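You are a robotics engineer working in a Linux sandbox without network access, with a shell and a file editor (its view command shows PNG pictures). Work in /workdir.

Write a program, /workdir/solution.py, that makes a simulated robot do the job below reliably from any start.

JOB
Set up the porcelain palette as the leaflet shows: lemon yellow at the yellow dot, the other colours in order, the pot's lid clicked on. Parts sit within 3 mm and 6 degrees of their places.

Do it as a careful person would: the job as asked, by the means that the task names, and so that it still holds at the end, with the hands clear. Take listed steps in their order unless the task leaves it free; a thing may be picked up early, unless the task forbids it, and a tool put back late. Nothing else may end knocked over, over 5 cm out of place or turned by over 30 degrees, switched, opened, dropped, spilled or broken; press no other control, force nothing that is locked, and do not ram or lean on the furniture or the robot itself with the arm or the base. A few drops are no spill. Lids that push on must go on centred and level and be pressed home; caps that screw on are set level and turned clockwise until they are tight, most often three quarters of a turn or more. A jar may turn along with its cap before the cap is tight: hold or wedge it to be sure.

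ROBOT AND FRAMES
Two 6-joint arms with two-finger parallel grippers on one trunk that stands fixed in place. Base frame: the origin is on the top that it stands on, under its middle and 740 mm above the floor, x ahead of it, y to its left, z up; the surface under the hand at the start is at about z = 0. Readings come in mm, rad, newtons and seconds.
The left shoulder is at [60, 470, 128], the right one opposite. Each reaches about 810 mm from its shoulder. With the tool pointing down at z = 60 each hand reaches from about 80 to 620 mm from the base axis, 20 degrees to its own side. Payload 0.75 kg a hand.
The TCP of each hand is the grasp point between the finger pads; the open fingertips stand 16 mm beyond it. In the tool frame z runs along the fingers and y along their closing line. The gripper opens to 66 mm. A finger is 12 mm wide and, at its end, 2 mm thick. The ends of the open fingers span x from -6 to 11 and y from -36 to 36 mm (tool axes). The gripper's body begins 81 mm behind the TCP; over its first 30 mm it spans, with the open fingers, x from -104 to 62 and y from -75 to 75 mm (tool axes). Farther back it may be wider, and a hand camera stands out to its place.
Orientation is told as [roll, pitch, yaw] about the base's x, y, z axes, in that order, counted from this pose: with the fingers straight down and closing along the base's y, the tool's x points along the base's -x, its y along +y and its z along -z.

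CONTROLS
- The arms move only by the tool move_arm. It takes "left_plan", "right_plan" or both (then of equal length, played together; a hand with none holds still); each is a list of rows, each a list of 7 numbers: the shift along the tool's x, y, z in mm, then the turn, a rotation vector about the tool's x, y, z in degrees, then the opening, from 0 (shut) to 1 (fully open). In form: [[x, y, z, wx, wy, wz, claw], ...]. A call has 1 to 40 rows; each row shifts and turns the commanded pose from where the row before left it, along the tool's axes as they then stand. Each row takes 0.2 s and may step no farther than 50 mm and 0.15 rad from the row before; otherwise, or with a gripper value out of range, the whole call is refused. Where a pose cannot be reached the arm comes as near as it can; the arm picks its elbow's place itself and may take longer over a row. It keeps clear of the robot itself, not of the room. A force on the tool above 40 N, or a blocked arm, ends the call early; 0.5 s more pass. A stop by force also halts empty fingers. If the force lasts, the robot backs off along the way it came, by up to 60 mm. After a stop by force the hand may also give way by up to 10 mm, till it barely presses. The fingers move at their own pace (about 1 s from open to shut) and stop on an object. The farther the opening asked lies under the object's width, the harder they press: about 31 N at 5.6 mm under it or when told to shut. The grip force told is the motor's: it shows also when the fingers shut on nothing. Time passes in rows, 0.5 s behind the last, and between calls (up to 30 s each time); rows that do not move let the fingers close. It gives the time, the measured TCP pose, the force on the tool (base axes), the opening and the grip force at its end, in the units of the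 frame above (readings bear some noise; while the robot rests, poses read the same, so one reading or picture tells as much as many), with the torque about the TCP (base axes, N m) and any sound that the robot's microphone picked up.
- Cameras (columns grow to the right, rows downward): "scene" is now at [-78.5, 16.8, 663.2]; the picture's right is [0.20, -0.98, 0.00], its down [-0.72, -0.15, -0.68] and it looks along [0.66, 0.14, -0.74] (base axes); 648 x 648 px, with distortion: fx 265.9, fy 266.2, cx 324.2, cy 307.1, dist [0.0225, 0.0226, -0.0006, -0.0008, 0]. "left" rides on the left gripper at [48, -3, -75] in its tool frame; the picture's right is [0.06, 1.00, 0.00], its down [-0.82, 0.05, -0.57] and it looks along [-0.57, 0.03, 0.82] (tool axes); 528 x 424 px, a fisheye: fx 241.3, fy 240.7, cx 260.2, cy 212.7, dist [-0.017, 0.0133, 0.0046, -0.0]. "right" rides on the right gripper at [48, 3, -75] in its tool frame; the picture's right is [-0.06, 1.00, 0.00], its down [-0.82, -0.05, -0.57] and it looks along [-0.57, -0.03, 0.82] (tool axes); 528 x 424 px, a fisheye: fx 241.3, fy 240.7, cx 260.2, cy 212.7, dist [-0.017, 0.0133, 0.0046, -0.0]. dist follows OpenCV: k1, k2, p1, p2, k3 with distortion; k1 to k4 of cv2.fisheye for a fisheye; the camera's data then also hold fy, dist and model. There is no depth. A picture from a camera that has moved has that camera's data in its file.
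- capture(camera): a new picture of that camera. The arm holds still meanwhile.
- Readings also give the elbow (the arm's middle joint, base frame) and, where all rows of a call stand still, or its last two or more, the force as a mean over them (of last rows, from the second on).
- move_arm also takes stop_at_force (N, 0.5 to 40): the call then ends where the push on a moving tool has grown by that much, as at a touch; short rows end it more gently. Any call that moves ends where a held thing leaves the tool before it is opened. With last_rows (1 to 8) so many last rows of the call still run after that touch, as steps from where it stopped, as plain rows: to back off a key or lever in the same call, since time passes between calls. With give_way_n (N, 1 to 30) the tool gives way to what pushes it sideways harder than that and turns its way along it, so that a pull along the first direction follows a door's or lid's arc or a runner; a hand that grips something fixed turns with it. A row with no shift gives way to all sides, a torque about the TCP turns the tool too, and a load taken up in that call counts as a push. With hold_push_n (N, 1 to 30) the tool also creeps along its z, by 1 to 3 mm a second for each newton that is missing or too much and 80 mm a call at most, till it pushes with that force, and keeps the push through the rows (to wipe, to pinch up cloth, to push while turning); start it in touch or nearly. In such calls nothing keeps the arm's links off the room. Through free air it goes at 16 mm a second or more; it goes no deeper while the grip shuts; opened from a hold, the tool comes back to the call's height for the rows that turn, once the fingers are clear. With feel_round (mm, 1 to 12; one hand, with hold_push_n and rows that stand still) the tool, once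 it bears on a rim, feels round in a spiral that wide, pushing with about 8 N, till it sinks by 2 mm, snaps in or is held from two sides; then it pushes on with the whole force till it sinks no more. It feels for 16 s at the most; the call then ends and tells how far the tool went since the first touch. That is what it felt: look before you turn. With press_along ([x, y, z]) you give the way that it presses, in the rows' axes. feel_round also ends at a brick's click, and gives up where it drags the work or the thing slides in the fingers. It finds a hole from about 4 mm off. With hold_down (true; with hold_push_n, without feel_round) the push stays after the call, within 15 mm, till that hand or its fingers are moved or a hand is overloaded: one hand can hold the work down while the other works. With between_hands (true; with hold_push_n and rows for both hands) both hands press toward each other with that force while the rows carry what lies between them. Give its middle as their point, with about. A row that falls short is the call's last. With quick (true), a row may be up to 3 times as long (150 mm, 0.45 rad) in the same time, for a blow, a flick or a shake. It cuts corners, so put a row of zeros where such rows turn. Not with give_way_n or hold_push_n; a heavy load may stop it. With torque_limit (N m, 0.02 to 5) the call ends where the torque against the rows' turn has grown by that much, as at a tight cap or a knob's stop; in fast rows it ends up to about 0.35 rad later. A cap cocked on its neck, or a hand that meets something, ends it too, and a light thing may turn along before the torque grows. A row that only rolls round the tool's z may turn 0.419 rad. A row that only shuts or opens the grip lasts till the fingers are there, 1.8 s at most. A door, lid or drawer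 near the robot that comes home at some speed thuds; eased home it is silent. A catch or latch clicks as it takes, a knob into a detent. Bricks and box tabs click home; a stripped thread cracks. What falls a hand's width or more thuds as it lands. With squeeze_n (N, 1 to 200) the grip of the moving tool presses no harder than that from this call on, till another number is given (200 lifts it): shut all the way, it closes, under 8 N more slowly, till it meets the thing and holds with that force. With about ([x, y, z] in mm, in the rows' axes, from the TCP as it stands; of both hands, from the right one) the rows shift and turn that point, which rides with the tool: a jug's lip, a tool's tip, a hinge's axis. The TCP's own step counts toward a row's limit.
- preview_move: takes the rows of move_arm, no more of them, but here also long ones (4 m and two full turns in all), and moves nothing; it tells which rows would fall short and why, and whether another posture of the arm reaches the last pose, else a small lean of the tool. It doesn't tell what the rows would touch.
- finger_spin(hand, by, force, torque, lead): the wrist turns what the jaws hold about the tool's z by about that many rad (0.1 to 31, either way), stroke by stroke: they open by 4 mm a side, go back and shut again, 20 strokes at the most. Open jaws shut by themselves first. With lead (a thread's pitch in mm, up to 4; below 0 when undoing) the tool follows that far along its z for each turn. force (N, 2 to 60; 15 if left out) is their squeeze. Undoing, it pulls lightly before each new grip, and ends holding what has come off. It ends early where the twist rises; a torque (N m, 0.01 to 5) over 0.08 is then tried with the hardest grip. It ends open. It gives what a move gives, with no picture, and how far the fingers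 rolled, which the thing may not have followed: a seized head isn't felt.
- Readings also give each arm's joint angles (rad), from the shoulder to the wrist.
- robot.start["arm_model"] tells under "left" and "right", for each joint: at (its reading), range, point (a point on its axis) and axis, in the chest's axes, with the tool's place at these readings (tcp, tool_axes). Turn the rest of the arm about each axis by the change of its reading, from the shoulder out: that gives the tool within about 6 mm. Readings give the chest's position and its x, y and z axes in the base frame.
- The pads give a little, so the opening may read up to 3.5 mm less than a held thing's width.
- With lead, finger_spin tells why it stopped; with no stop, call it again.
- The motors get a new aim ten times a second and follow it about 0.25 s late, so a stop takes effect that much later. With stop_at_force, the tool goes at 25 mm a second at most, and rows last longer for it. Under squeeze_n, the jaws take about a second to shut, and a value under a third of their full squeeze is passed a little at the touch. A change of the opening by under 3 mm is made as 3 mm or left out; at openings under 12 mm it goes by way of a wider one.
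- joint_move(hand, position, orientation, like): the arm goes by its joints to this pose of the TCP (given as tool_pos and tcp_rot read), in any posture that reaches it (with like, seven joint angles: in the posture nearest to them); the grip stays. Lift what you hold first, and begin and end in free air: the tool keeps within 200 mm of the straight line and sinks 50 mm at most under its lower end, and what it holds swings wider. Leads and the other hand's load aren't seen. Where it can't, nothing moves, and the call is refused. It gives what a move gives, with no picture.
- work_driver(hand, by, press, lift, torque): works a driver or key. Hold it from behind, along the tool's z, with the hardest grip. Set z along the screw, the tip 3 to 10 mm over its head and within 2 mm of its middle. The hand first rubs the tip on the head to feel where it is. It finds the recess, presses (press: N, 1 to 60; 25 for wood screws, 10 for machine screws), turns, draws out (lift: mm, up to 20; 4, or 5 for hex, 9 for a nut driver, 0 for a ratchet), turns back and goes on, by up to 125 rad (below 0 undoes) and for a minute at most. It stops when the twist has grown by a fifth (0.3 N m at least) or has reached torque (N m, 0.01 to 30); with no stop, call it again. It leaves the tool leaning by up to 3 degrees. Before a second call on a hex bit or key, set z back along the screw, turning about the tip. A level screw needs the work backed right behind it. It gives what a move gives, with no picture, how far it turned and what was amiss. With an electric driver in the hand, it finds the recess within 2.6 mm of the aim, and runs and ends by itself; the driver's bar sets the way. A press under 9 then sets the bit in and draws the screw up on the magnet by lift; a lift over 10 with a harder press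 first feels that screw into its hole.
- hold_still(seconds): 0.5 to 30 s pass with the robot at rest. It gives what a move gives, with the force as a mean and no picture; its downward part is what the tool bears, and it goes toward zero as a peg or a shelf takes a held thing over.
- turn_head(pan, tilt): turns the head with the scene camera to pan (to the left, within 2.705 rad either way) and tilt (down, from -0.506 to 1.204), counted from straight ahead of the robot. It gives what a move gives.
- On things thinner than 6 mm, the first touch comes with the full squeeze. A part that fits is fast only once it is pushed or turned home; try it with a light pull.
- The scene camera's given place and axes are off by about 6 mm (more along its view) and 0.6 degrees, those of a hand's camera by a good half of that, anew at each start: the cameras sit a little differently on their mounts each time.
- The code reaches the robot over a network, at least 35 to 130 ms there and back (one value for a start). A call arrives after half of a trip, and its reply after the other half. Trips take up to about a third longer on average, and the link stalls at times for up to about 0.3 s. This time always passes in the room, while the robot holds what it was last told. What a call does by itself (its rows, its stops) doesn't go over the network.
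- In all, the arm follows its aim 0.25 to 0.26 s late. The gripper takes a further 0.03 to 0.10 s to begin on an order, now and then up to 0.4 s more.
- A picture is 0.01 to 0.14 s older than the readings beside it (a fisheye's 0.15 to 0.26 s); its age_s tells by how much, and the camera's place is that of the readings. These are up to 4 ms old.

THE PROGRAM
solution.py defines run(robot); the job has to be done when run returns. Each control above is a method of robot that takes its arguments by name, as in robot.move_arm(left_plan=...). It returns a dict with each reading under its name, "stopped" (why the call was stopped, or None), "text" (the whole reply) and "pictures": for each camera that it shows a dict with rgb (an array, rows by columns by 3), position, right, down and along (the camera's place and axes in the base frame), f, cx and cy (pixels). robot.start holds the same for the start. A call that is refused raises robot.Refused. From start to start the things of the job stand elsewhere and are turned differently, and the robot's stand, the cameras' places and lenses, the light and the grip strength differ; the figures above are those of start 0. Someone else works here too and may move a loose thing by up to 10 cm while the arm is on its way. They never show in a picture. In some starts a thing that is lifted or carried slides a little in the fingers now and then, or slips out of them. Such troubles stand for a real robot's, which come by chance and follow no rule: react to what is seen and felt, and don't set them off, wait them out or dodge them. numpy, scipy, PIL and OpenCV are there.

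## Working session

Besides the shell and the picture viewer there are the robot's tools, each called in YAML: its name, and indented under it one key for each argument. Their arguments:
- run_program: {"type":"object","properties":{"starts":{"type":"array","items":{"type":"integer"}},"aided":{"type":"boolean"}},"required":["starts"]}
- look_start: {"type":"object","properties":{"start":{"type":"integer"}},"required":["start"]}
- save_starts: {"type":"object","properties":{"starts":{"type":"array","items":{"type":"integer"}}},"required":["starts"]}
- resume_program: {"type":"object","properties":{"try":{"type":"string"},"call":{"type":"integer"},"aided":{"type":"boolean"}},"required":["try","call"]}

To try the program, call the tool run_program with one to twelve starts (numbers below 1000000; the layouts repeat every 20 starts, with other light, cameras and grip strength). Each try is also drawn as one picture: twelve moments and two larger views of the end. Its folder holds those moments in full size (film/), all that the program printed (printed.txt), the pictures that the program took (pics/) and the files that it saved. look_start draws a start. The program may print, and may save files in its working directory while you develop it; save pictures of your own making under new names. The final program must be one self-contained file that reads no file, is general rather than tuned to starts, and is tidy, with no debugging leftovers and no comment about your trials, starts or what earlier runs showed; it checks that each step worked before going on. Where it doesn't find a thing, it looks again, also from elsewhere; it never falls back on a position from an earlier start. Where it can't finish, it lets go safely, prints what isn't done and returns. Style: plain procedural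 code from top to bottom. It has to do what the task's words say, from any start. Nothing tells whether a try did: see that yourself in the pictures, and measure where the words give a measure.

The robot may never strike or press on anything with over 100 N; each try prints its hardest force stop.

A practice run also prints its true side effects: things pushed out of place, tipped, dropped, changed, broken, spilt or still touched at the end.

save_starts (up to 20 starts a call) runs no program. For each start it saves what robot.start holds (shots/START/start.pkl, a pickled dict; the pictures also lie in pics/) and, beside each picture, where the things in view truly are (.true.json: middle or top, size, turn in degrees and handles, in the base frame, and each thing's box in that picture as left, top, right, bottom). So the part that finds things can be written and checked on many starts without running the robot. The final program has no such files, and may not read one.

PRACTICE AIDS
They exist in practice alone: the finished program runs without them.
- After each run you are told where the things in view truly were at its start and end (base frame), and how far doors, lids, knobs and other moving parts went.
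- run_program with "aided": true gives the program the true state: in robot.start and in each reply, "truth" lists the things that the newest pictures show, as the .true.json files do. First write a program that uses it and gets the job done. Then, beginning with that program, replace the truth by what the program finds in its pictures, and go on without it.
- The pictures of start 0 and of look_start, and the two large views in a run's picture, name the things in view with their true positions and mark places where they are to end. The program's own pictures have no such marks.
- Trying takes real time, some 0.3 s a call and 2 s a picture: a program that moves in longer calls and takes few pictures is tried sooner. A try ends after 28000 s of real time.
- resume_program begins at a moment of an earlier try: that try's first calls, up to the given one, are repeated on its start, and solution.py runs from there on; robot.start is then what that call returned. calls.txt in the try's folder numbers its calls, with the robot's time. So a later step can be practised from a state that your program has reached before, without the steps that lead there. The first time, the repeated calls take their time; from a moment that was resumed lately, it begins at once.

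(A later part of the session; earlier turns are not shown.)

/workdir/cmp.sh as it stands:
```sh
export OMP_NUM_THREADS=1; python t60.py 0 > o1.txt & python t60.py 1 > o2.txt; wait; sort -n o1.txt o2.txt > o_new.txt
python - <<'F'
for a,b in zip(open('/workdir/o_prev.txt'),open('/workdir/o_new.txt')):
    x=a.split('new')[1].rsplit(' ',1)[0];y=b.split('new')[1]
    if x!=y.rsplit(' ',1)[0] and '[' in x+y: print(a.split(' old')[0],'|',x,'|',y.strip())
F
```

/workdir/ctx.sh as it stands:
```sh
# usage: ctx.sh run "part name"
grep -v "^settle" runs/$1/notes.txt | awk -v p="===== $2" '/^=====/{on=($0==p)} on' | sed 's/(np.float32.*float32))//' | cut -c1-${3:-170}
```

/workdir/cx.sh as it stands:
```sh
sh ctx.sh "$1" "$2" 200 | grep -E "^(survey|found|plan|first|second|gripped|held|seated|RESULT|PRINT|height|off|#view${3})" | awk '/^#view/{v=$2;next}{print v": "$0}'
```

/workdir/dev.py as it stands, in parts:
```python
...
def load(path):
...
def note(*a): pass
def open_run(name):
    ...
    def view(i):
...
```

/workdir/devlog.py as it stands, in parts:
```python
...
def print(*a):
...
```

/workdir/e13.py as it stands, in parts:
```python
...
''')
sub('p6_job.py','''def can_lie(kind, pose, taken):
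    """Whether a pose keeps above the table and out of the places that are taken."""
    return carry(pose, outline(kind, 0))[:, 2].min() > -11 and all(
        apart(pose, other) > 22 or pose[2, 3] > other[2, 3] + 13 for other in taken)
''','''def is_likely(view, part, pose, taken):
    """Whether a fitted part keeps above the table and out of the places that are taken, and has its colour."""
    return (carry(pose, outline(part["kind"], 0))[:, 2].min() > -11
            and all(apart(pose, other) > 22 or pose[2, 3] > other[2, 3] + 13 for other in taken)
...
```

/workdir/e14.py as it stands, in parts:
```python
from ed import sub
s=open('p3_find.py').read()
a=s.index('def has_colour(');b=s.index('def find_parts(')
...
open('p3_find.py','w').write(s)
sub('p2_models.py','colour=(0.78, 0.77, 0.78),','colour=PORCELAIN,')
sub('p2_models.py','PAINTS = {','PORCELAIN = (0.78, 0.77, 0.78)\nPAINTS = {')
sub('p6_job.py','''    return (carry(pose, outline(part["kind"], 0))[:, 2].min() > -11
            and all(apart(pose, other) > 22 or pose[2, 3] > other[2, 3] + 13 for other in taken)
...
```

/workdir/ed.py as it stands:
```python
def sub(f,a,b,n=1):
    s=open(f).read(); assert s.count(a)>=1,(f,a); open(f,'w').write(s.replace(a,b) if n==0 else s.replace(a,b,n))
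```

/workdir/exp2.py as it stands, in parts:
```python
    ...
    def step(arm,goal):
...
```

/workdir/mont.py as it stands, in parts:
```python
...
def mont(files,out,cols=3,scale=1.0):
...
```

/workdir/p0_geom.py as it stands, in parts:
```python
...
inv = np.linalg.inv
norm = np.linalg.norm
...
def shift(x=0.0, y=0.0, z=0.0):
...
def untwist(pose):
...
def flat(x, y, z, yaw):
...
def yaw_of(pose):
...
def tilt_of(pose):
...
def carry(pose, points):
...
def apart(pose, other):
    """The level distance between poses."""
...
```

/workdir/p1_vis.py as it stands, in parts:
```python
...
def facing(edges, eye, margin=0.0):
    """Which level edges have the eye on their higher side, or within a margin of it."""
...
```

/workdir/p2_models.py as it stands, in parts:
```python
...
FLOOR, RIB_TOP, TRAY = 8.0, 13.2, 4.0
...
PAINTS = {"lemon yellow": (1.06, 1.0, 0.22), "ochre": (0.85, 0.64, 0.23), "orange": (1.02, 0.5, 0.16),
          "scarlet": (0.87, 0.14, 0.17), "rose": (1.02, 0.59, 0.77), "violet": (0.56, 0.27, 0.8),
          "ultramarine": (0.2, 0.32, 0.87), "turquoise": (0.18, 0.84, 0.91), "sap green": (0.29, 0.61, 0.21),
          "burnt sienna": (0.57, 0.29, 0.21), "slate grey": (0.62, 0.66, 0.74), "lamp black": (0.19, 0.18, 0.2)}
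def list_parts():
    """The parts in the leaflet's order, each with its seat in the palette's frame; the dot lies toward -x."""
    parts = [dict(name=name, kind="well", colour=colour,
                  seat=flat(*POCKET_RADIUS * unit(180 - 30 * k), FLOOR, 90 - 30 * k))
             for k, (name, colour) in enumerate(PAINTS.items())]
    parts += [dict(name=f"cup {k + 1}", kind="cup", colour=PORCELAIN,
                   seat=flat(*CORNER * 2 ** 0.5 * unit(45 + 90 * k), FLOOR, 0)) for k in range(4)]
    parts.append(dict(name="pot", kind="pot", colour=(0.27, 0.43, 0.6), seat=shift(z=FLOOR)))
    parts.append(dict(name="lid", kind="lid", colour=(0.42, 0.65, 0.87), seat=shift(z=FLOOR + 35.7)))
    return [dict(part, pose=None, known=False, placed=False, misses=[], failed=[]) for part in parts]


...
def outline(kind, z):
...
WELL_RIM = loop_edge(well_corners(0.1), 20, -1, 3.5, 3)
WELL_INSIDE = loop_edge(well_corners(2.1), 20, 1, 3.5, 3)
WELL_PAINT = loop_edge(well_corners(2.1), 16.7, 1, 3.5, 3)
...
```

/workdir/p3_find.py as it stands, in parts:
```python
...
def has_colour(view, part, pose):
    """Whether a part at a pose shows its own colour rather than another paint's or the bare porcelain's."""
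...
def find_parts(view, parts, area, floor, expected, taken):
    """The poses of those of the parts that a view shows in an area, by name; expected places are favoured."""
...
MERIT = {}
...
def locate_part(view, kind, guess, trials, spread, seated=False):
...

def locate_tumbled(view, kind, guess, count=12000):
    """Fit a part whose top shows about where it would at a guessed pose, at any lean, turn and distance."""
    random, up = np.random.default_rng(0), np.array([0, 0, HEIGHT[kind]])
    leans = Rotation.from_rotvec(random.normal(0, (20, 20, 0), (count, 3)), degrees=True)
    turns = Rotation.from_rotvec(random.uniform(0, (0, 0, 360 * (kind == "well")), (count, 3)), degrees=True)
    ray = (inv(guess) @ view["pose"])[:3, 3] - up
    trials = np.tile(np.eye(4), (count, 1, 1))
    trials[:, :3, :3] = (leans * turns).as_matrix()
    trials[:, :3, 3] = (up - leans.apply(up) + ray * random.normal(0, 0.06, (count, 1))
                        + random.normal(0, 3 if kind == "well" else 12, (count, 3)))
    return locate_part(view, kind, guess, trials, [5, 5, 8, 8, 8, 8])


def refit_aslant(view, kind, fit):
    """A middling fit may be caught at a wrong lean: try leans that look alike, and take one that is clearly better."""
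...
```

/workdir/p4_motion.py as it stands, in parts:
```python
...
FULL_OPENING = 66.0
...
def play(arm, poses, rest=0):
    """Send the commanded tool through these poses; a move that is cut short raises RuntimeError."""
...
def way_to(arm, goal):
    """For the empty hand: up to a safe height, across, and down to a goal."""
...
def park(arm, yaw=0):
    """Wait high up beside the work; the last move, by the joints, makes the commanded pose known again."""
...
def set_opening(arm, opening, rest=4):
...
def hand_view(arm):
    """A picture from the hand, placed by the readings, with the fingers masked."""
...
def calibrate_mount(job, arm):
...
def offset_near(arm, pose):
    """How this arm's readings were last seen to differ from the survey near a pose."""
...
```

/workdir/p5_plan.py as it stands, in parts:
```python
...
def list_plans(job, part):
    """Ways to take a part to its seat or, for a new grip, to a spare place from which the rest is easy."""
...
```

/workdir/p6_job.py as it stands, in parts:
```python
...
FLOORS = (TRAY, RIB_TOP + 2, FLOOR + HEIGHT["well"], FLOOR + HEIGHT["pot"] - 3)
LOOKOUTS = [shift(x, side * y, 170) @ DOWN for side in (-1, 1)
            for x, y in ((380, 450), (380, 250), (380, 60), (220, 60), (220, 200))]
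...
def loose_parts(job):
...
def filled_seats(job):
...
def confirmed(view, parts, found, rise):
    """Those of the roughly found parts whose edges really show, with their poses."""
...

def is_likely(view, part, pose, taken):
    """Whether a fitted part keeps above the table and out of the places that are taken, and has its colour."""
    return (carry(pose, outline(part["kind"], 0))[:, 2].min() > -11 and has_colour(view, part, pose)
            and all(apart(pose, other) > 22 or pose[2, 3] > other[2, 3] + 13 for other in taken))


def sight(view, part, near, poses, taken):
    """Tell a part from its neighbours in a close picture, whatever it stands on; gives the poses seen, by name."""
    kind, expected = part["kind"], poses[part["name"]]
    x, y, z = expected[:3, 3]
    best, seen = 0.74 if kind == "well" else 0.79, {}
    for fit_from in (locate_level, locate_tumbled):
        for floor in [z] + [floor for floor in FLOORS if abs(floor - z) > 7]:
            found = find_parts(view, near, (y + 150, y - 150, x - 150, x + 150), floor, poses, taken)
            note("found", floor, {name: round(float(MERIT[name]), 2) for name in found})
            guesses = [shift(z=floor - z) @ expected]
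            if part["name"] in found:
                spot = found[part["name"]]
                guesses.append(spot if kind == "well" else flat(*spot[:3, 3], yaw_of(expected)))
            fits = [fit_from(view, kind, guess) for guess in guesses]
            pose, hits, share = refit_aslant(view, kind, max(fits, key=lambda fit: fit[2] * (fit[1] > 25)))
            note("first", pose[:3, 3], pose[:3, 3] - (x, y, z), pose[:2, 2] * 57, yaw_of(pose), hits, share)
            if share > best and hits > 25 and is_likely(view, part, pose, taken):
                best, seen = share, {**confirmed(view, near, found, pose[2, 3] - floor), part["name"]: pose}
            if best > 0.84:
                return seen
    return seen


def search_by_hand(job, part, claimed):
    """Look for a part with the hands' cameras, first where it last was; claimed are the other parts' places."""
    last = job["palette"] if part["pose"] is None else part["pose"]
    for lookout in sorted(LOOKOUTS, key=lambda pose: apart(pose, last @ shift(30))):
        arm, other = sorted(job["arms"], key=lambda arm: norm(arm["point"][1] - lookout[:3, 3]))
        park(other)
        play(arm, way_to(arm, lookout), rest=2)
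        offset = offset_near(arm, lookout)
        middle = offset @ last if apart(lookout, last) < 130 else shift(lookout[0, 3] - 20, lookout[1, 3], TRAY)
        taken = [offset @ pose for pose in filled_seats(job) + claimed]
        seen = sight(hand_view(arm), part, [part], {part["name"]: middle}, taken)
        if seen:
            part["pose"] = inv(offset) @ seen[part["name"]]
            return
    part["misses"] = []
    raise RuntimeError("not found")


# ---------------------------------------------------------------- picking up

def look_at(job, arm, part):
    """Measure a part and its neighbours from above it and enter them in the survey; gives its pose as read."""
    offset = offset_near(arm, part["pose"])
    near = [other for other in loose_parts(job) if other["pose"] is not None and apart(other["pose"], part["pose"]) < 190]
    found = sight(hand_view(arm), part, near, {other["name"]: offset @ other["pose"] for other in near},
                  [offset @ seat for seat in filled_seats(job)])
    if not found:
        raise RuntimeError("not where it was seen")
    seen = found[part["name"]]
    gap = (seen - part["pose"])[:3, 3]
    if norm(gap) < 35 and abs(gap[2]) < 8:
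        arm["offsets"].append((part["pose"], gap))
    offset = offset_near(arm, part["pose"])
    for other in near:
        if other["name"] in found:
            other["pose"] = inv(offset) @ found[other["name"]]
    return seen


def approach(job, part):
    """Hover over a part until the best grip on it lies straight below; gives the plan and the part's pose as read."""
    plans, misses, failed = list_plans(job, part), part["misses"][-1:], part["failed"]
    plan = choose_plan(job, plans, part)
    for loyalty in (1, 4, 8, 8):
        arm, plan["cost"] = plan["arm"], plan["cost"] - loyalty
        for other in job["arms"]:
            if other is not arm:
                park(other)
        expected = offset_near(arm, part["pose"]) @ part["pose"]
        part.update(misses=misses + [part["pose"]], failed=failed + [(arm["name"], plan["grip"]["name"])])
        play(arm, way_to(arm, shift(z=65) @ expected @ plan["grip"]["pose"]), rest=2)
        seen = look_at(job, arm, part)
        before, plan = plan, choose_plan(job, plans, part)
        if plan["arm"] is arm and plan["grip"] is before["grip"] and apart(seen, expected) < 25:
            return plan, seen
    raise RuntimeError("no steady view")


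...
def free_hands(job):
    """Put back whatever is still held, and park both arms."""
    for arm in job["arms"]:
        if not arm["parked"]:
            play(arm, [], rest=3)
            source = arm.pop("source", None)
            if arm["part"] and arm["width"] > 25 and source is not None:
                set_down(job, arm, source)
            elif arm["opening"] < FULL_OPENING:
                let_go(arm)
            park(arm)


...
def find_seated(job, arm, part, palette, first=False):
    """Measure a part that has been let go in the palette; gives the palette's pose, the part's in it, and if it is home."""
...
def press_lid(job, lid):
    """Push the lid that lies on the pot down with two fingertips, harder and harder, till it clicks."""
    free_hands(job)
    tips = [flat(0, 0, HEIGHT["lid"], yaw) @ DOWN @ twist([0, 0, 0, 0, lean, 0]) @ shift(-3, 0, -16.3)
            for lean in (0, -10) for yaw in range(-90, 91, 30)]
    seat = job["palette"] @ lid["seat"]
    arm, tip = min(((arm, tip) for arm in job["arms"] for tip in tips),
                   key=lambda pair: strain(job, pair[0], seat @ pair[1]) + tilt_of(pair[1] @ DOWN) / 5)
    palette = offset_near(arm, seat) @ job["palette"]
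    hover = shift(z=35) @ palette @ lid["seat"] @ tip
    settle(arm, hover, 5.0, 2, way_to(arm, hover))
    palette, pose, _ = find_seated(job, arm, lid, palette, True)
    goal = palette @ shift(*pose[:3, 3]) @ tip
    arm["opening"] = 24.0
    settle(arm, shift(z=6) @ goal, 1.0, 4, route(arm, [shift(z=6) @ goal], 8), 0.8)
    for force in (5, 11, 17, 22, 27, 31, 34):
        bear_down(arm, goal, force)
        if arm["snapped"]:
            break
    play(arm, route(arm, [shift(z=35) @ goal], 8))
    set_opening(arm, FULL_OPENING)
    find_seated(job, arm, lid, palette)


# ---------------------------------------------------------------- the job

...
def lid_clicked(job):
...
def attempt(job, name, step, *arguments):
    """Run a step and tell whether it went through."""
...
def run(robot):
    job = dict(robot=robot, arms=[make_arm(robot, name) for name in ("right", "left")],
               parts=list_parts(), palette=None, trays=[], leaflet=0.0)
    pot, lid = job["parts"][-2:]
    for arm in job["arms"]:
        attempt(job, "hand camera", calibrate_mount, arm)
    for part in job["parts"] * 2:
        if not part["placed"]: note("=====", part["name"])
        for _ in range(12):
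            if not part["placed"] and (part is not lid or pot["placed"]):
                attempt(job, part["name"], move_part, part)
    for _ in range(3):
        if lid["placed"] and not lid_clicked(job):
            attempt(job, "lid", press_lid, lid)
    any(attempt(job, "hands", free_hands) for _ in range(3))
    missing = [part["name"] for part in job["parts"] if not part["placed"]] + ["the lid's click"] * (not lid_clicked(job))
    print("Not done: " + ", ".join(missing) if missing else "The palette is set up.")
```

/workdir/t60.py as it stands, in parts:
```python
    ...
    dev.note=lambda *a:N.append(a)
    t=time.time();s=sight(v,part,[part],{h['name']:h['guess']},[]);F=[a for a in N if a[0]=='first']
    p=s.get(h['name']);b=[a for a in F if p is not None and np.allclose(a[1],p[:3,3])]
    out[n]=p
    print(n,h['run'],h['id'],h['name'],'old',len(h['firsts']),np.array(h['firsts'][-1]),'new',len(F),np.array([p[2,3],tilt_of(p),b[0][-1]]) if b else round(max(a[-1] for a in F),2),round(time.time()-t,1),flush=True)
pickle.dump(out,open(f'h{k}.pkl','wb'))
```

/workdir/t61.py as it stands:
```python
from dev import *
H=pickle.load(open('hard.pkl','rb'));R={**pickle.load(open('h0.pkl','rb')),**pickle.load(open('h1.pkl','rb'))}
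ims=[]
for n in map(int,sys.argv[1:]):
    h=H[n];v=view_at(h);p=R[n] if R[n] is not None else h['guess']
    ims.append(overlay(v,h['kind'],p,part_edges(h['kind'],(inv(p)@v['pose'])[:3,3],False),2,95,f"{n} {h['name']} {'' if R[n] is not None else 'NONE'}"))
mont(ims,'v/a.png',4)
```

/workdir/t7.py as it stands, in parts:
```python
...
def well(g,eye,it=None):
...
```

```bash
cd /workdir && cat > e15.py <<'E'
from ed import sub
s=open('p6_job.py').read()
a=s.index('def sight(');b=s.index('# ---------------------------------------------------------------- picking up')
s=s[:a]+'''def sight(view, part, near, poses, taken):
    """Tell a part from its neighbours in a close picture, whatever it stands on.

    Gives how well it fits, from 0 to 1, and the poses seen, by name.
    """
    kind, expected = part["kind"], poses[part["name"]]
    x, y, z = expected[:3, 3]
    best, seen = 0.0, {}
    for fit_from, spares in ((locate_level, []), (locate_tilted, ["second", "third"])):
        sought = near + [dict(part, name=name) for name in spares]
        for floor in [z] + [floor for floor in FLOORS if abs(floor - z) > 7]:
            found = find_parts(view, sought, (y + 150, y - 150, x - 150, x + 150), floor, poses, taken)
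            note("found", floor, {name: round(float(MERIT[name]), 2) for name in found})
            spots = [found[name] for name in [part["name"]] + spares if name in found]
            spots = spots if kind == "well" else [flat(*spot[:3, 3], yaw_of(expected)) for spot in spots]
            fits = [fit_from(view, kind, guess) for guess in [shift(z=floor - z) @ expected] + spots]
            fits = [fit for fit in fits if fit[1] > 25 and has_colour(view, part, fit[0])]
            for fit in sorted(fits, key=lambda fit: -fit[2])[:1 + len(spares)]:
                pose, hits, share = refit_aslant(view, kind, fit)
                note("first", pose[:3, 3], pose[:3, 3] - (x, y, z), pose[:2, 2] * 57, yaw_of(pose), hits, share)
                if share > best and can_lie(kind, pose, taken):
                    best, seen = share, {**confirmed(view, near, found, pose[2, 3] - floor), part["name"]: pose}
            if best > 0.84:
                return best, seen
    return best, seen


def search_by_hand(job, part, claimed):
    """Look for a part with the hands' cameras, first where it last was; claimed are the other parts' places."""
    last, best = job["palette"] if part["pose"] is None else part["pose"], 0.0
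    for lookout in sorted(LOOKOUTS, key=lambda pose: apart(pose, last @ shift(30))):
        arm, other = sorted(job["arms"], key=lambda arm: norm(arm["point"][1] - lookout[:3, 3]))
        park(other)
        play(arm, way_to(arm, lookout), rest=2)
        offset = offset_near(arm, lookout)
        middle = offset @ last if apart(lookout, last) < 130 else shift(lookout[0, 3] - 20, lookout[1, 3], TRAY)
        taken = [offset @ pose for pose in filled_seats(job) + claimed]
        share, seen = sight(hand_view(arm), part, [part], {part["name"]: middle}, taken)
        if share > max(best, 0.62):
            best, part["pose"] = share, inv(offset) @ seen[part["name"]]
        if best > CLEARLY[part["kind"]]:
            break
    if not best:
        part["misses"] = []
        raise RuntimeError("not found")


'''+s[b:]
a=s.index('def is_likely(');b=s.index('def sight(')
s=s[:a]+'''def can_lie(kind, pose, taken):
    """Whether a pose keeps above the table and out of the places that are taken."""
    return carry(pose, outline(kind, 0))[:, 2].min() > -11 and all(
        apart(pose, other) > 22 or pose[2, 3] > other[2, 3] + 13 for other in taken)


'''+s[b:]
open('p6_job.py','w').write(s)
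sub('p3_find.py','def locate_tumbled','def locate_tilted')
sub('p6_job.py','LOOKOUTS = [','CLEARLY = dict(well=0.74, cup=0.79, pot=0.79, lid=0.79)\nLOOKOUTS = [')
sub('p6_job.py','''    found = sight(hand_view(arm), part, near, {other["name"]: offset @ other["pose"] for other in near},
                  [offset @ seat for seat in filled_seats(job)])
    if not found:
''','''    share, found = sight(hand_view(arm), part, near, {other["name"]: offset @ other["pose"] for other in near},
                         [offset @ seat for seat in filled_seats(job)])
    if share < CLEARLY[part["kind"]]:
''')
sub('p6_job.py','''    plans, misses, failed = list_plans(job, part), part["misses"][-1:], part["failed"]
''','''    plans, failed = list_plans(job, part), part["failed"]
    part["misses"] = part["misses"][-1:] + [part["pose"]]
''')
sub('p6_job.py','''        part.update(misses=misses + [part["pose"]], failed=failed + [(arm["name"], plan["grip"]["name"])])
''','''        part["failed"] = failed + [(arm["name"], plan["grip"]["name"])]
''')
E
python e15.py; cat > t66.py <<'E'
import dev
from dev import *
r,name=sys.argv[1:3];L,view=open_run(r);part=[p for p in list_parts() if p['name']==name][0]
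for i in map(int,sys.argv[3:]):
    g=[l for l in L if l[0]=='part' and l[1]==i][0][3];N=[];dev.note=lambda *a:N.append(a);t=time.time()
    taken=[flat(350.7,78.4,8,0)] if name=='lid' else []
    b,s=sight(view(i),part,[part],{name:g},taken);p=s.get(name)
    print(i,round(b,2),*([p[:3,3],tilt_of(p).round()] if s else []),len([a for a in N if a[0]=='first']),round(time.time()-t,1))
E
python t66.py 032_start22 pot 756 757 758 770 784 798 812 & python t66.py 032_start23 lid 430 431 432 444 458 > o1.txt; wait; cat o1.txt; sed -i "s/s=sight(v,part/s=sight(v,part/; s/t=time.time();s=sight(v,part,\[part\],{h\['name'\]:h\['guess'\]},\[\]);/t=time.time();bb,s=sight(v,part,[part],{h['name']:h['guess']},[]);s=s if bb>CLEARLY[h['kind']] else {};/; s/round(max(a\[-1\] for a in F),2)/round(bb,2)/" t60.py; sh cmp.sh
```

```text
756 0.64 [339.76  66.98  19.09] 31.0 4 1.6
757 0.48 [348.86  59.45  50.41] 14.0 1 1.2
758 0.0 0 0.7
770 0.69 [338.82  66.29  19.45] 34.0 4 1.5
784 0.86 [337.93  64.62  19.89] 41.0 2 0.8
798 0.92 [337.87  64.35  20.48] 41.0 1 0.7
812 0.88 [338.25  64.42  19.55] 41.0 2 0.9
430 1.0 [355.05  22.33  28.14] 1.0 6 0.8
431 0.0 0 0.8
432 0.94 [358.58  17.09  21.14] 4.0 4 0.9
444 1.0 [355.15  22.72  28.57] 1.0 6 0.6
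458 1.0 [354.72  23.15  32.13] 2.0 4 0.4
1 025_start2 136 slate grey |  8 0.64 | 7 [10.78  0.79  0.88] 4.4
2 025_start2 137 slate grey |  8 [10.79  3.84  0.81] | 16 [9.75 5.49 0.79] 9.5
4 025_start2 141 slate grey |  10 0.68 | 18 [42.89 34.43  0.75] 10.4
13 026_start8 215 cup 4 |  8 [ 7.19 10.01  0.84] | 10 [ 7.19 10.01  0.84] 5.4
15 027_start14 17 ochre |  6 [2.77 3.82 0.85] | 8 [2.1  6.38 0.85] 5.8
21 028_start15 214 turquoise |  8 [15.51 20.79  0.84] | 12 [15.37 20.98  0.84] 7.8
22 028_start15 215 turquoise |  8 [17.83 27.53  0.82] | 12 [17.83 27.53  0.82] 7.5
24 028_start15 263 slate grey |  8 [7.35 1.48 0.84] | 12 [22.11 29.96  0.85] 7.8
37 028_start16 282 lamp black |  8 [ 2.34 15.59  0.82] | 12 [ 2.98 16.17  0.83] 7.8
42 028_start16 350 cup 4 |  8 [ 6.34 28.47  0.8 ] | 11 [ 6.68 28.92  0.83] 6.2
44 028_start16 367 pot |  5 [24.27 41.25  0.99] | 8 0.69 2.6
45 028_start16 375 pot |  2 [22.85 41.65  0.98] | 1 [22.85 41.65  0.98] 0.4
47 028_start16 381 pot |  8 [30.54 52.11  0.76] | 7 0.78 2.2
49 028_start16 390 pot |  1 [-6.82  8.7   1.  ] | 0 0.0 1.5
54 028_start17 175 turquoise |  6 [ 7.57 15.85  0.8 ] | 8 [ 7.57 15.85  0.8 ] 5.8
55 028_start17 179 turquoise |  8 [13.64 12.59  0.82] | 10 [13.6  12.52  0.82] 7.1
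57 028_start17 201 sap green |  8 [19.75 21.85  0.83] | 11 [20.16 19.95  0.84] 7.7
61 028_start17 278 cup 2 |  5 [15.05 35.16  0.98] | 7 [14.82 34.92  0.97] 3.3
67 028_start18 82 violet |  1 [13.38 12.96  0.96] | 1 [13.32 13.06  0.95] 0.3
70 028_start18 281 cup 3 |  8 0.61 | 6 [12.27 11.45  0.84] 3.0
73 029_start18 74 ultramarine |  8 [3.35 2.38 0.82] | 10 [3.55 1.47 0.81] 7.0
83 031_start21 151 cup 1 |  8 [6.36 3.15 0.84] | 8 [6.03 2.93 0.83] 4.7
84 031_start21 217 scarlet |  8 0.82 | 10 [12.69 46.53  0.87] 6.3
85 031_start21 219 scarlet |  8 [12.71 35.63  0.82] | 9 [ 8.23 32.59  0.77] 5.7
```

```bash
cd /workdir && sed -i 's/if share > best and can_lie/if share > best + 0.05 * bool(spares) and can_lie/' p6_job.py && python t61.py 1 4 24 70 && cp v/a.png v/b.png
```

```text
(no output)
```

View /workdir/v/b.png

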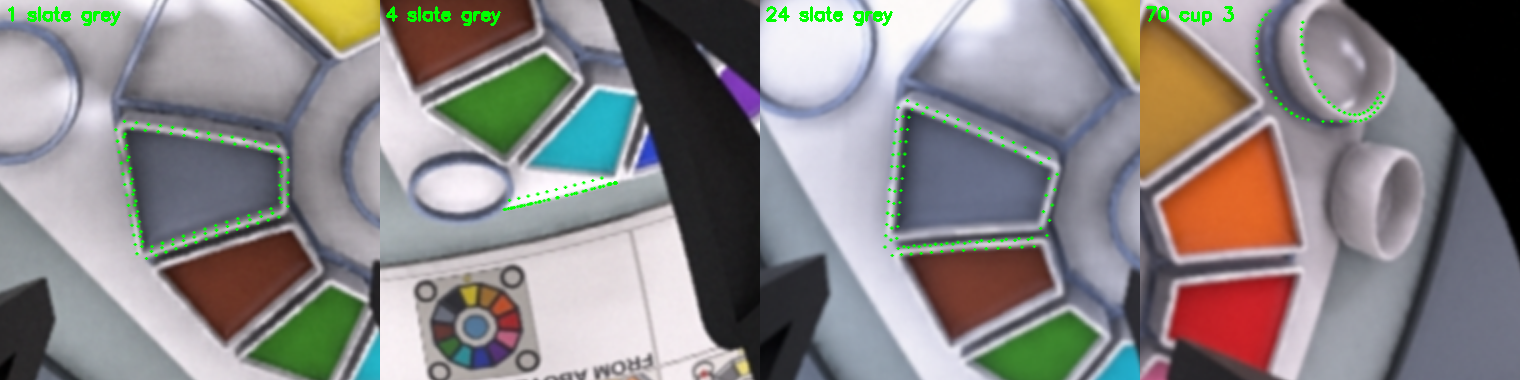

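```bash
cd /workdir && cat > e16.py <<'E'
from ed import sub
sub('p6_job.py','''def can_lie(kind, pose, taken):
    """Whether a pose keeps above the table and out of the places that are taken."""
    return carry(pose, outline(kind, 0))[:, 2].min() > -11 and all(
        apart(pose, other) > 22 or pose[2, 3] > other[2, 3] + 13 for other in taken)
''','''def is_likely(view, kind, pose, taken):
    """Whether a fitted part shows its top, keeps above the table and keeps out of the places that are taken."""
    eye = (inv(pose) @ view["pose"])[:3, 3]
    return (eye[2] > 0.5 * norm(eye) and carry(pose, outline(kind, 0))[:, 2].min() > -11
            and all(apart(pose, other) > 22 or pose[2, 3] > other[2, 3] + 13 for other in taken))
''')
sub('p6_job.py','can_lie(kind, pose, taken):','is_likely(view, kind, pose, taken):')
sub('p6_job.py','''        part["misses"] = []
        raise RuntimeError("not found")''','''        part.update(misses=[], tries=part["tries"] + 3)
        raise RuntimeError("not found")''')
sub('p2_models.py','placed=False, misses=[]','placed=False, tries=0, misses=[]')
sub('p6_job.py','''    for part in job["parts"] * 2:
        if not part["placed"]: note("=====", part["name"])
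        for _ in range(12):
            if not part["placed"] and (part is not lid or pot["placed"]):
                attempt(job, part["name"], move_part, part)
    for _ in range(3):
        if lid["placed"] and not lid_clicked(job):
            attempt(job, "lid", press_lid, lid)
''','''    for patience in (14, 22):
        for part in loose_parts(job):
            note("=====", part["name"])
            while not part["placed"] and part["tries"] < patience and (part is not lid or pot["placed"]):
                part["tries"] += 1
                attempt(job, part["name"], move_part, part)
        for _ in range(2):
            if lid["placed"] and not lid_clicked(job):
                attempt(job, "lid", press_lid, lid)
''')
sub('p6_job.py','''    set_opening(arm, FULL_OPENING)
    find_seated(job, arm, lid, palette)
''','''    set_opening(arm, FULL_OPENING)
    if not arm["snapped"]:
        lid["placed"] = find_seated(job, arm, lid, palette)[2]
        raise RuntimeError("does not click")
''')
sub('p6_job.py','''    for arm in job["arms"]:
        attempt(job, "hand camera", calibrate_mount, arm)
''','''    attempt(job, "hand cameras", calibrate_mounts)
''')
E
sed -n '/def calibrate_mount/,/^def offset/p' p4_motion.py
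```

```text
def calibrate_mount(job, arm):
    best = 0.4
    for yaw in (0, 50, -50):
        park(arm, yaw)
        mount, share = find_mount(arm)
        note("mount", mount[:3, 3], share)
        if share >= best:
            arm["mount"], best = mount, share
        if best > 0.8:
            break


def offset_near(arm, pose):
```

```bash
cd /workdir && python - <<'E'
s=open('e16.py').read()
s=s[:s.index("sub('p6_job.py','''    for arm in job[\"arms\"]:\n        attempt(job, \"hand camera\"")]
s+='''
sub('p4_motion.py','def calibrate_mount(job, arm):\\n','def calibrate_mount(arm):\\n    """Find the hand camera\\'s mount against one background after another, till the fingers fit well."""\\n')
sub('p6_job.py','def attempt(job, name, step, *arguments):','def attempt(robot, name, step, *arguments):')
sub('p6_job.py','step(job, *arguments)','step(*arguments)')
sub('p6_job.py','job["robot"].Refused','robot.Refused')
sub('p6_job.py','attempt(job, "hand camera"','attempt(robot, "hand camera"')
sub('p6_job.py','attempt(job, part["name"], move_part, part)','attempt(robot, part["name"], move_part, job, part)')
sub('p6_job.py','attempt(job, "lid", press_lid, lid)','attempt(robot, "lid", press_lid, job, lid)')
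sub('p6_job.py',"""    any(attempt(job, "hands", free_hands) for _ in range(3))
""","""    for _ in range(3):
        if attempt(robot, "hands", free_hands, job):
            break
""")
'''
open('e16.py','w').write(s)
E
python e16.py && sh cmp.sh | grep -E "^(1|4|24|70|84|85) "; tail -32 p6_job.py
```

```text
1 025_start2 136 slate grey |  8 0.64 | 7 [10.78  0.79  0.88] 4.7
24 028_start15 263 slate grey |  8 [7.35 1.48 0.84] | 14 [7.35 1.48 0.84] 7.9
70 028_start18 281 cup 3 |  8 0.61 | 6 [12.27 11.45  0.84] 2.4
84 031_start21 217 scarlet |  8 0.82 | 10 [12.69 46.53  0.87] 5.6
85 031_start21 219 scarlet |  8 [12.71 35.63  0.82] | 9 [ 8.23 32.59  0.77] 7.0


def attempt(robot, name, step, *arguments):
    """Run a step and tell whether it went through."""
    try:
        step(*arguments)
        return True
    except (RuntimeError, ValueError, cv2.error, robot.Refused) as trouble:
        print(f"{name}: {trouble}")
        return False


def run(robot):
    job = dict(robot=robot, arms=[make_arm(robot, name) for name in ("right", "left")],
               parts=list_parts(), palette=None, trays=[], leaflet=0.0)
    pot, lid = job["parts"][-2:]
    for arm in job["arms"]:
        attempt(robot, "hand camera", calibrate_mount, arm)
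    for patience in (14, 22):
        for part in loose_parts(job):
            note("=====", part["name"])
            while not part["placed"] and part["tries"] < patience and (part is not lid or pot["placed"]):
                part["tries"] += 1
                attempt(robot, part["name"], move_part, job, part)
        for _ in range(2):
            if lid["placed"] and not lid_clicked(job):
                attempt(robot, "lid", press_lid, job, lid)
    for _ in range(3):
        if attempt(robot, "hands", free_hands, job):
            break
    missing = [part["name"] for part in job["parts"] if not part["placed"]] + ["the lid's click"] * (not lid_clicked(job))
    print("Not done: " + ", ".join(missing) if missing else "The palette is set up.")
```

```bash
cd /workdir && for a in "031_start15:lemon yellow" "032_start23:lemon yellow" "032_start26:lemon yellow" "031_start21:sap green" "032_start26:sap green"; do echo "-- $a"; sh cx.sh "${a%%:*}" "${a##*:}" | grep -v ": found" | grep -B3 -A3 "not clearly seen" | cut -c1-120; done; echo; sh cx.sh 032_start26 rose "|palette" | grep -v ": found" | sed -n '/purpose/,$p' | cut -c1-120 | head -50
```

```text
-- 031_start15:lemon yellow
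3: first [317.8 398.8   5.4] [ 5.8 12.8  1.4] [-1.1 -1.5] -99.26 101 0.90
3: plan left -1.00 True (180, 0) [273.4  68.5] 94.78
4: second [316.4 399.9   5.7] [-1.3 -0.8] -98.89 11 0.10 29.61
4: PRINT lemon yellow: not clearly seen
5: survey [348.1  74.8] 4.78 18 18 0.72
5: plan left 0.78 True (180, -10) [273.4  68.5] 94.78
6: first [341.2 437.8   6.6] [-0.6 -1.   1.2] [-0.1 -1.1] -99.55 101 0.90
-- 032_start23:lemon yellow
3: first [317.1 386.6   6.5] [-12.9  -1.4   2.5] [0.7 2. ] -97.77 98 0.88
3: plan left -1.00 True (180, 0) [277.   73.1] 94.78
4: second [314.6 392.3   5.2] [1.5 5.6] -97.82 11 0.10 29.13
4: PRINT lemon yellow: not clearly seen
5: survey [351.8  79.4] 4.77 18 18 0.80
5: plan left 3.50 False (90, 0) [125. 200.] 180.00
6: first [342.8 402.5   5.4] [-0.3 -0.1 -1.1] [-0.   1.6] -99.11 101 0.94
-- 032_start26:lemon yellow
3: first [302.4 366.7   3.7] [14.4  2.7 -0.3] [0.2 5.4] -95.06 105 0.94
3: plan left -1.00 True (180, 0) [260.6  62.8] 94.48
4: second [299.2 364.9   4.7] [-0.   5.3] -95.87 18 0.16 29.02
4: PRINT lemon yellow: not clearly seen
5: survey [335.4  68.7] 4.48 18 18 0.66
5: plan left 1.06 True (180, 10) [260.6  62.8] 94.48
6: first [327.9 390.9   6.5] [7.5 2.3 2.8] [-0.1  4.8] -96.15 104 0.93
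-- 031_start21:sap green
89: first [146.7  -2.9  -2.3] [-1.1 -0.5  1.3] [-0.8  2.4] -178.15 99 0.88
89: plan right 0.49 True (180, -10) [ 352.3 -184.4] -154.72
90: second [141.1  -5.4  -3.9] [-1.1  2.1] -178.54 3 0.03 30.00
90: PRINT sap green: not clearly seen
91: survey [ 320.4 -116.6] -4.72 10 11 0.91
91: plan right 4.11 True (180, 10) [ 352.4 -184.4] -154.72
92: first [101.6  53.6  -6.3] [ 2.4 -0.7 -4.5] [-0.5  1.3] -178.15 108 0.96
-- 032_start26:sap green
311: first [167.5 115.4   0.4] [18.9  5.2 -3.6] [4.5 1.2] 140.45 97 0.96
311: plan left 2.33 True (180, -10) [379.1   4.3] -146.96
312: second [166.7 120.1   3.5] [ 7.7 -1.3] 139.84 64 0.57 30.00
312: PRINT sap green: not clearly seen
313: survey [338.2  67.2] 3.05 9 11 0.90
314: survey [341.1  61. ] 3.13 9 11 0.90
315: survey [339.3  74. ] 2.94 9 11 0.90

209: PRINT rose: dropped on purpose
210: survey [334.8  70.9] 4.34 14 15 0.57
210: plan left 4.51 False (270, 0) [110. 120.] 30.00
211: first [234.4 266.9   5.6] [ 4.7 -2.   1.5] [3.4 0.9] -77.59 109 0.96
211: plan left 3.51 False (270, 0) [110. 120.] 30.00
212: second [239.3 267.    7.2] [-0.4  9.3] -76.01 99 0.88 16.50
212: gripped 36.70 30.30
213: held [-0.1  1.8 -2.1  0.2  0.7 -0.1] [14, 48, 66, 68] 0.70 36.70 SLID [ 0.   4.  -0.1 -0.6  0.5  0.4]
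214: survey [334.8  70.9] 4.33 14 15 0.83
214: plan left 1.01 True (0, 10) [367.3 138.5] -25.67
215: first [106.8 115.    6.5] [-4.5 -3.9  4.6] [4.3 2.4] 30.90 100 0.89
215: plan left 0.01 True (0, 10) [367.3 138.5] -25.67
216: second [110.8 115.5   7. ] [5.7 2.4] 31.71 96 0.86 30.00
216: gripped 49.30 29.70
217: held [-0.1 -1.   4.1  0.1 -1.1  0.3] [37, 56] 0.67 49.30
218: held [-0.3 -0.3  0.3 -0.1  0.5  0.1] [52, 54] 0.63 49.30
218: palette [-0.5  2.  -0.5 -3.   2.9  2.5] 273 0.81
219: held [-0.3 -0.3  0.2 -0.2  0.5 -0. ] [54, 53] 0.65 49.30
219: palette [ 1.7 -0.4  1.3 -0.3 -0.1  0.2] 250 0.79
219: off [-0.6 -0.8 -1.4  0.2  0.4  0.1]
220: held [ 1.8  0.8 -3.1  0.1  2.5  0.3] [58, 76] 0.70 49.30
220: palette [ 0.7  0.6 -0.3 -0.1 -0.1  0.1] 217 0.80
220: off [-0.2 -1.6  0.6 -0.1 -0.1 -0.2]
221: held [-0.3 -0.3  0.3 -0.3  0.6 -0. ] [55, 56] 0.66 49.30
221: palette [ 0.2  0.1  0.1  0.   0.1 -0. ] 218 0.81
221: off [ 0.8  0.2  0.7 -0.1 -0.3 -0.1]
221: height 8.36
221: height 8.26
221: height 8.46
221: height 8.26
221: height 8.06
221: height 8.06
221: height 7.96
221: height 7.96
222: held [ 1.9  1.1 -2.1  1.4  0.8  0.3] [29, 72] 0.89 49.30 SLID [ 1.9  1.1 -2.1  1.4  0.8  0.3]
222: palette [ 0.1  0.1  0.  -0.1 -0.1  0. ] 210 0.79
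222: seated? [2.1 0.6 5.8 1.1 0.8 0.2]
223: held [ 0.4  0.1 -0.5  0.9 -0.4  0.4] [69, 72] 0.85 49.30
223: palette [ 0.3  0.   0.2  0.1 -0.   0. ] 230 0.81
223: off [-0.4  0.1 -0.8 -0.1  0.1 -0. ]
223: height 3.97
223: height 3.77
223: height 3.67
223: height 4.37
223: height 4.37
223: height 4.27
223: height 4.37
223: height 4.27
224: held [ 0.1  0.   0.5  1.5 -0.8  0.4] [49, 73] 0.90 49.30 SLID [ 0.1  0.   0.5  1.5 -0.8  0.4]
224: palette [ 0.1  0.  -0.2 -0.   0.   0.1] 220 0.81
```

```bash
cd /workdir && sh cx.sh 032_start26 rose | grep -v ": found" | sed -n '/^224: held/,$p' | grep -v "height" | cut -c1-110 | head -50; cat > t67.py <<'E'
from dev import *
L,view=open_run('032_start26')
mont([np.clip(view(i)['rgb'],0,255).astype(np.uint8)[60:330,110:410,::-1] for i in (217,222,224,228)],'v/a.png',2,2.4)
E
python t67.py
```

```text
224: held [ 0.1  0.   0.5  1.5 -0.8  0.4] [49, 73] 0.90 49.30 SLID [ 0.1  0.   0.5  1.5 -0.8  0.4]
224: seated? [ 1.2  0.2  4.9  1.4 -1.1  0.2]
225: held [ 0.   0.  -0.1  0.4  0.1  0.1] [74, 75] 0.91 49.30
225: off [-0.4  0.4 -0.9  0.1 -0.   0.1]
226: held [-0.2  0.1  1.   0.4 -0.5 -0.1] [53, 70] 0.65 49.30
226: seated? [ 4.6  0.   5.2  0.1 -0.3  0.1]
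227: held [-0.2  0.1  0.9  0.6 -0.5 -0.1] [57, 74] 0.70 49.30
227: off [-0.1  0.4  1.1  0.1 -0.1 -0. ]
228: held [-0.1  0.2  0.8  0.6 -0.3 -0. ] [60, 68] 0.74 49.30
228: seated? [-0.7 -0.1  4.8  0.  -0.1 -0.1]
229: held [-0.3  0.2  1.1  0.2 -0.2 -0.2] [62, 67] 0.77 49.30
229: off [-0.2  0.1  0.3  0.   0.  -0. ]
230: held [ 0.   0.2  0.8  0.9 -0.4 -0.2] [46, 73] 0.91 49.30 SLID [ 0.   0.2  0.8  0.9 -0.4 -0.2]
230: seated? [ 0.9  0.   5.4  0.8 -0.7 -0.2]
231: held [-0.1  0.1  0.1  0.3  0.2  0.1] [73, 72] 0.91 49.30
231: off [-0.3  0.7 -1.1  0.   0.   0.2]
232: held [-0.1  0.3  0.6  0.2 -0.4 -0.1] [71, 69] 0.89 49.30
232: seated? [ 2.6 -0.7  5.5 -0.  -0.2  0.1]
232: PRINT rose: does not go in
233: survey [334.8  71. ] 4.33 14 15 0.84
233: plan left 1.01 True (0, 10) [367.3 138.6] -25.67
234: first [101.1 110.7   7. ] [-10.6   0.1  -2.3] [6.1 0.6] 29.93 97 0.87
234: plan left 0.01 True (0, 10) [367.3 138.6] -25.67
235: second [106.6 110.8   7.2] [6.7 1.6] 30.79 96 0.86 30.00
235: gripped 49.30 29.90
236: held [ 0.  -1.4  4.2 -0.3 -0.8 -0.1] [27, 56] 0.68 49.30
237: held [-0.3 -0.3  0.4 -0.2  0.4  0.2] [52, 55] 0.63 49.30
238: held [-0.3 -0.2  0.4 -0.1  0.3  0.2] [57, 58] 0.70 49.30
238: off [-1.9 -1.4 -0.3  0.   0.3 -0.1]
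239: held [-0.2 -0.2  0.3 -0.   0.3  0.2] [58, 59] 0.71 49.30
239: off [ 0.1  0.4 -0.2 -0.1 -0.1 -0.2]
240: held [ 1.8  1.2 -3.   0.2  2.1  0.3] [59, 73] 0.72 49.30
240: off [-1.3 -1.6  0.7  0.   0.1  0.1]
241: held [ 1.8  1.1 -3.   0.2  2.1  0.5] [60, 75] 0.73 49.30
241: off [-1.2 -0.4  0.1 -0.  -0.   0.2]
242: held [ 1.9  1.1 -3.1  0.4  2.1  0.5] [61, 76] 0.74 49.30
242: off [-1.   0.2  0.2  0.   0.   0.1]
243: held [ 1.9  1.3 -3.2  0.4  2.4  0.4] [51, 72] 0.87 49.30 SLID [ 1.9  1.3 -3.2  0.4  2.4  0.4]
243: seated? [0.  0.5 0.5 0.4 2.4 0.2]
244: RESULT rose [0.2 0.7 0.1 0.3 1.8 0. ] 99 0.88 0.90
```

View /workdir/v/a.png

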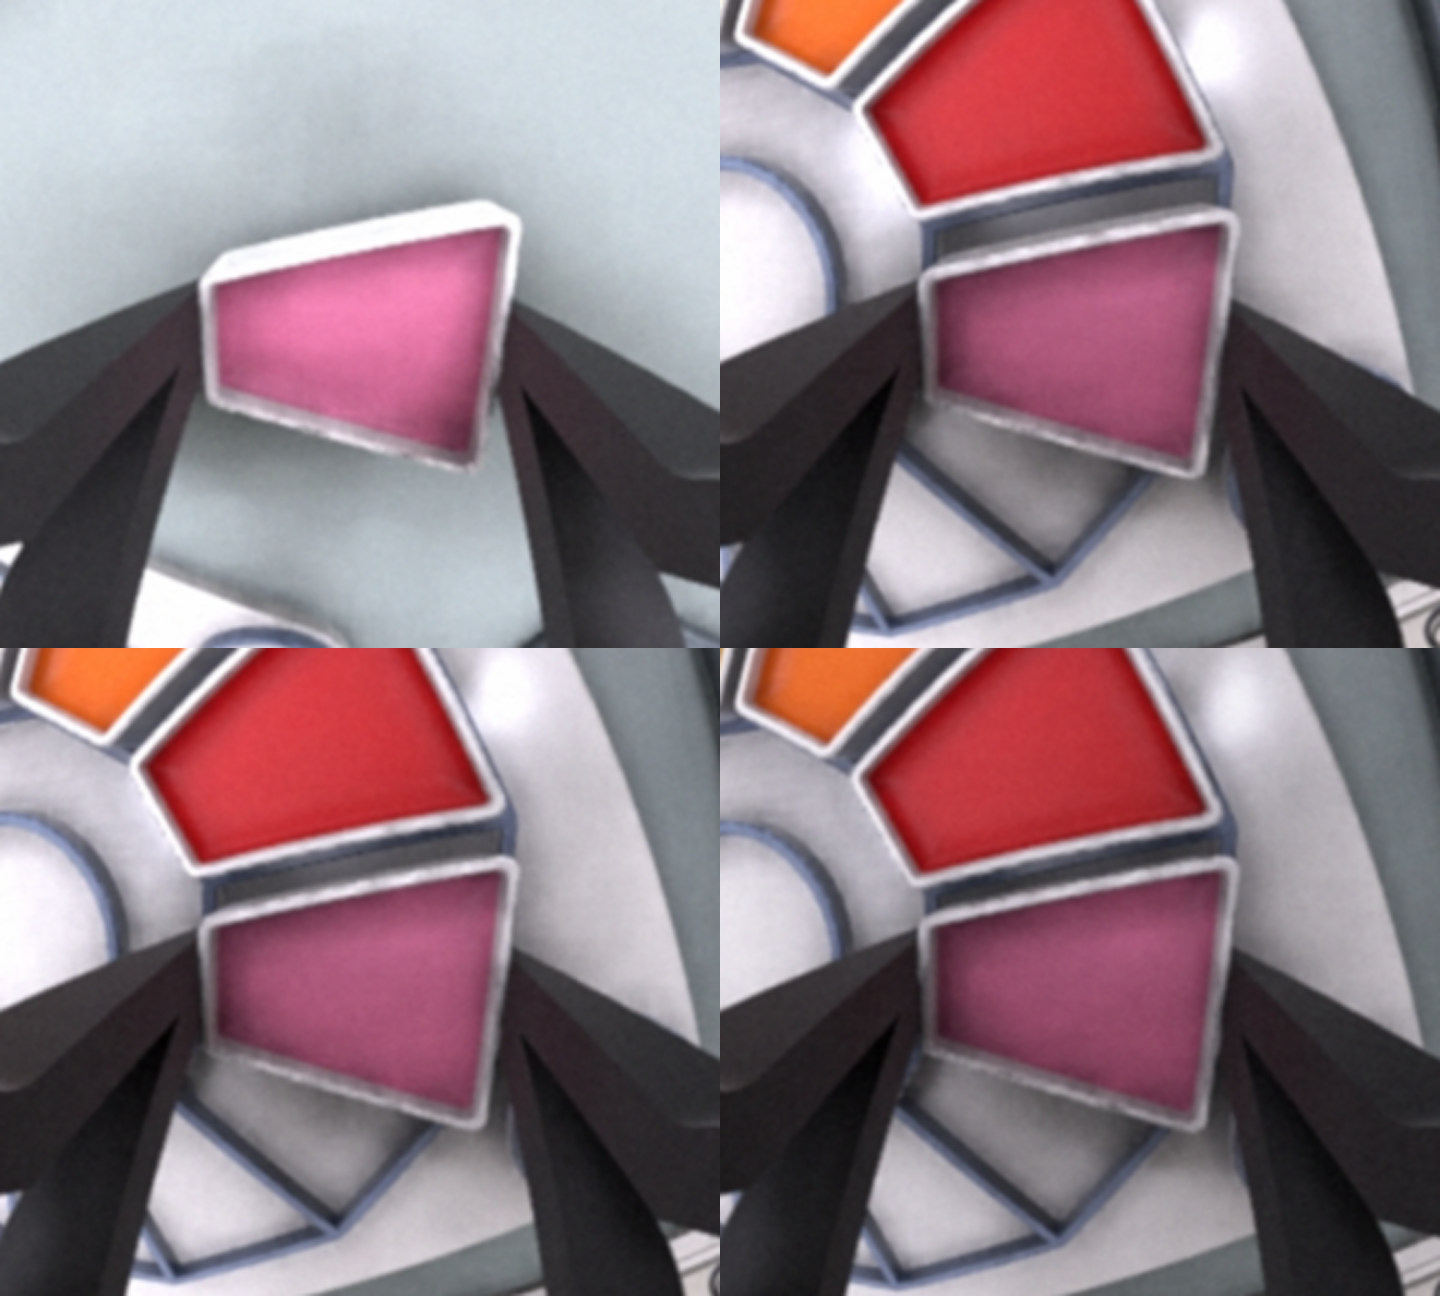

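```bash
cd /workdir && cat > t68.py <<'E'
import dev
from dev import *
k=int(sys.argv[1]);R=[]
def edges_for(m):
    def f(kind,eye,seated):
        return np.vstack([WELL_RIM[facing(WELL_RIM,eye,m*eye[2])],WELL_INSIDE,WELL_PAINT[~facing(WELL_PAINT,eye)]])
    return f
MS=(0.5,0.2,0.1,0.0)
for d in sorted(glob.glob('runs/02[79]*')+glob.glob('runs/031*')+glob.glob('runs/032*'))[k::2]:
    L,view=open_run(d[5:]);vid=-1;first={};pal={};hold=[];seats={p['name']:p['seat'] for p in list_parts()};H={l[1]:l for l in L if l[0]=='hand'}
    for l in L:
        if l[0]=='view': vid+=1
        if l[0]=='part' and l[1] not in first: first[l[1]]=l[3]
        if l[0]=='palette': pal[l[1]]=l[4][0] if l[1] not in pal or l[4][1]>pal[(l[1],'n')]*1.1 else pal[l[1]];pal[(l[1],'n')]=l[4][1]
        if l[0]=='note':
            a=l[1]
            if a[0]=='=====':cur=a[1]
            if a[0]=='gripped': hold=[]
            if a[0]=='held': hold.append(vid)
            if a[0]=='seated?' and cur in PAINTS and a[1][2]<2.5 and len(hold)<8:
                true=inv(H[vid][3])@pal[vid]@seats[cur];row=[]
                for m in MS:
                    dev.part_edges=edges_for(m);g=inv(H[hold[0]][3])@first[hold[0]];e=[]
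                    for i in hold[:3:2]:
                        v=view(i);p,h,s=locate_part(v,'well',v['read']@g,[],[2]*6);e.append(np.r_[untwist(inv(true)@inv(v['read'])@p),s])
                    row.append(e)
                R.append(row)
pickle.dump(R,open(f'n{k}.pkl','wb'))
E
export OMP_NUM_THREADS=1; python t68.py 0 & python t68.py 1; wait; python - <<'E'
import pickle,numpy as np
np.set_printoptions(precision=2,suppress=True,linewidth=170)
R=np.array(pickle.load(open('/workdir/n0.pkl','rb'))+pickle.load(open('/workdir/n1.pkl','rb')));print(R.shape)
for j in (0,1):
  for m in range(4):
    e=R[:,m,j];xy=np.hypot(e[:,0],e[:,1]);print(j,m,'xy',np.percentile(xy,[50,90,98]),'z',np.percentile(e[:,2],[2,10,50,90,98]),'tilt',np.percentile(np.hypot(e[:,3],e[:,4]),[50,90,98]),'share',np.percentile(e[:,6],[2,50]))
E
```

```text
(198, 4, 2, 7)
0 0 xy [0.78 1.63 3.08] z [-0.81 -0.07  0.5   1.7   5.59] tilt [0.19 0.55 3.  ] share [0.57 0.85]
0 1 xy [0.76 1.55 2.45] z [-0.45 -0.13  0.49  1.72  4.76] tilt [0.22 0.55 1.78] share [0.55 0.87]
0 2 xy [0.76 1.54 2.24] z [-0.45 -0.13  0.49  1.72  4.76] tilt [0.23 0.55 1.78] share [0.58 0.87]
0 3 xy [0.76 1.53 2.24] z [-1.06 -0.14  0.44  1.72  4.76] tilt [0.25 0.58 2.25] share [0.6  0.88]
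1 0 xy [0.81 1.69 3.04] z [-0.57 -0.31  0.4   1.55  4.44] tilt [0.57 1.13 2.21] share [0.44 0.7 ]
1 1 xy [0.8  1.69 3.04] z [-0.57 -0.31  0.38  1.67  4.41] tilt [0.55 1.12 2.37] share [0.44 0.75]
1 2 xy [0.8  1.65 2.54] z [-0.57 -0.31  0.37  1.55  4.39] tilt [0.54 1.06 2.33] share [0.44 0.75]
1 3 xy [0.78 1.59 2.28] z [-0.75 -0.34  0.35  1.34  4.24] tilt [0.54 1.04 2.37] share [0.51 0.76]
```

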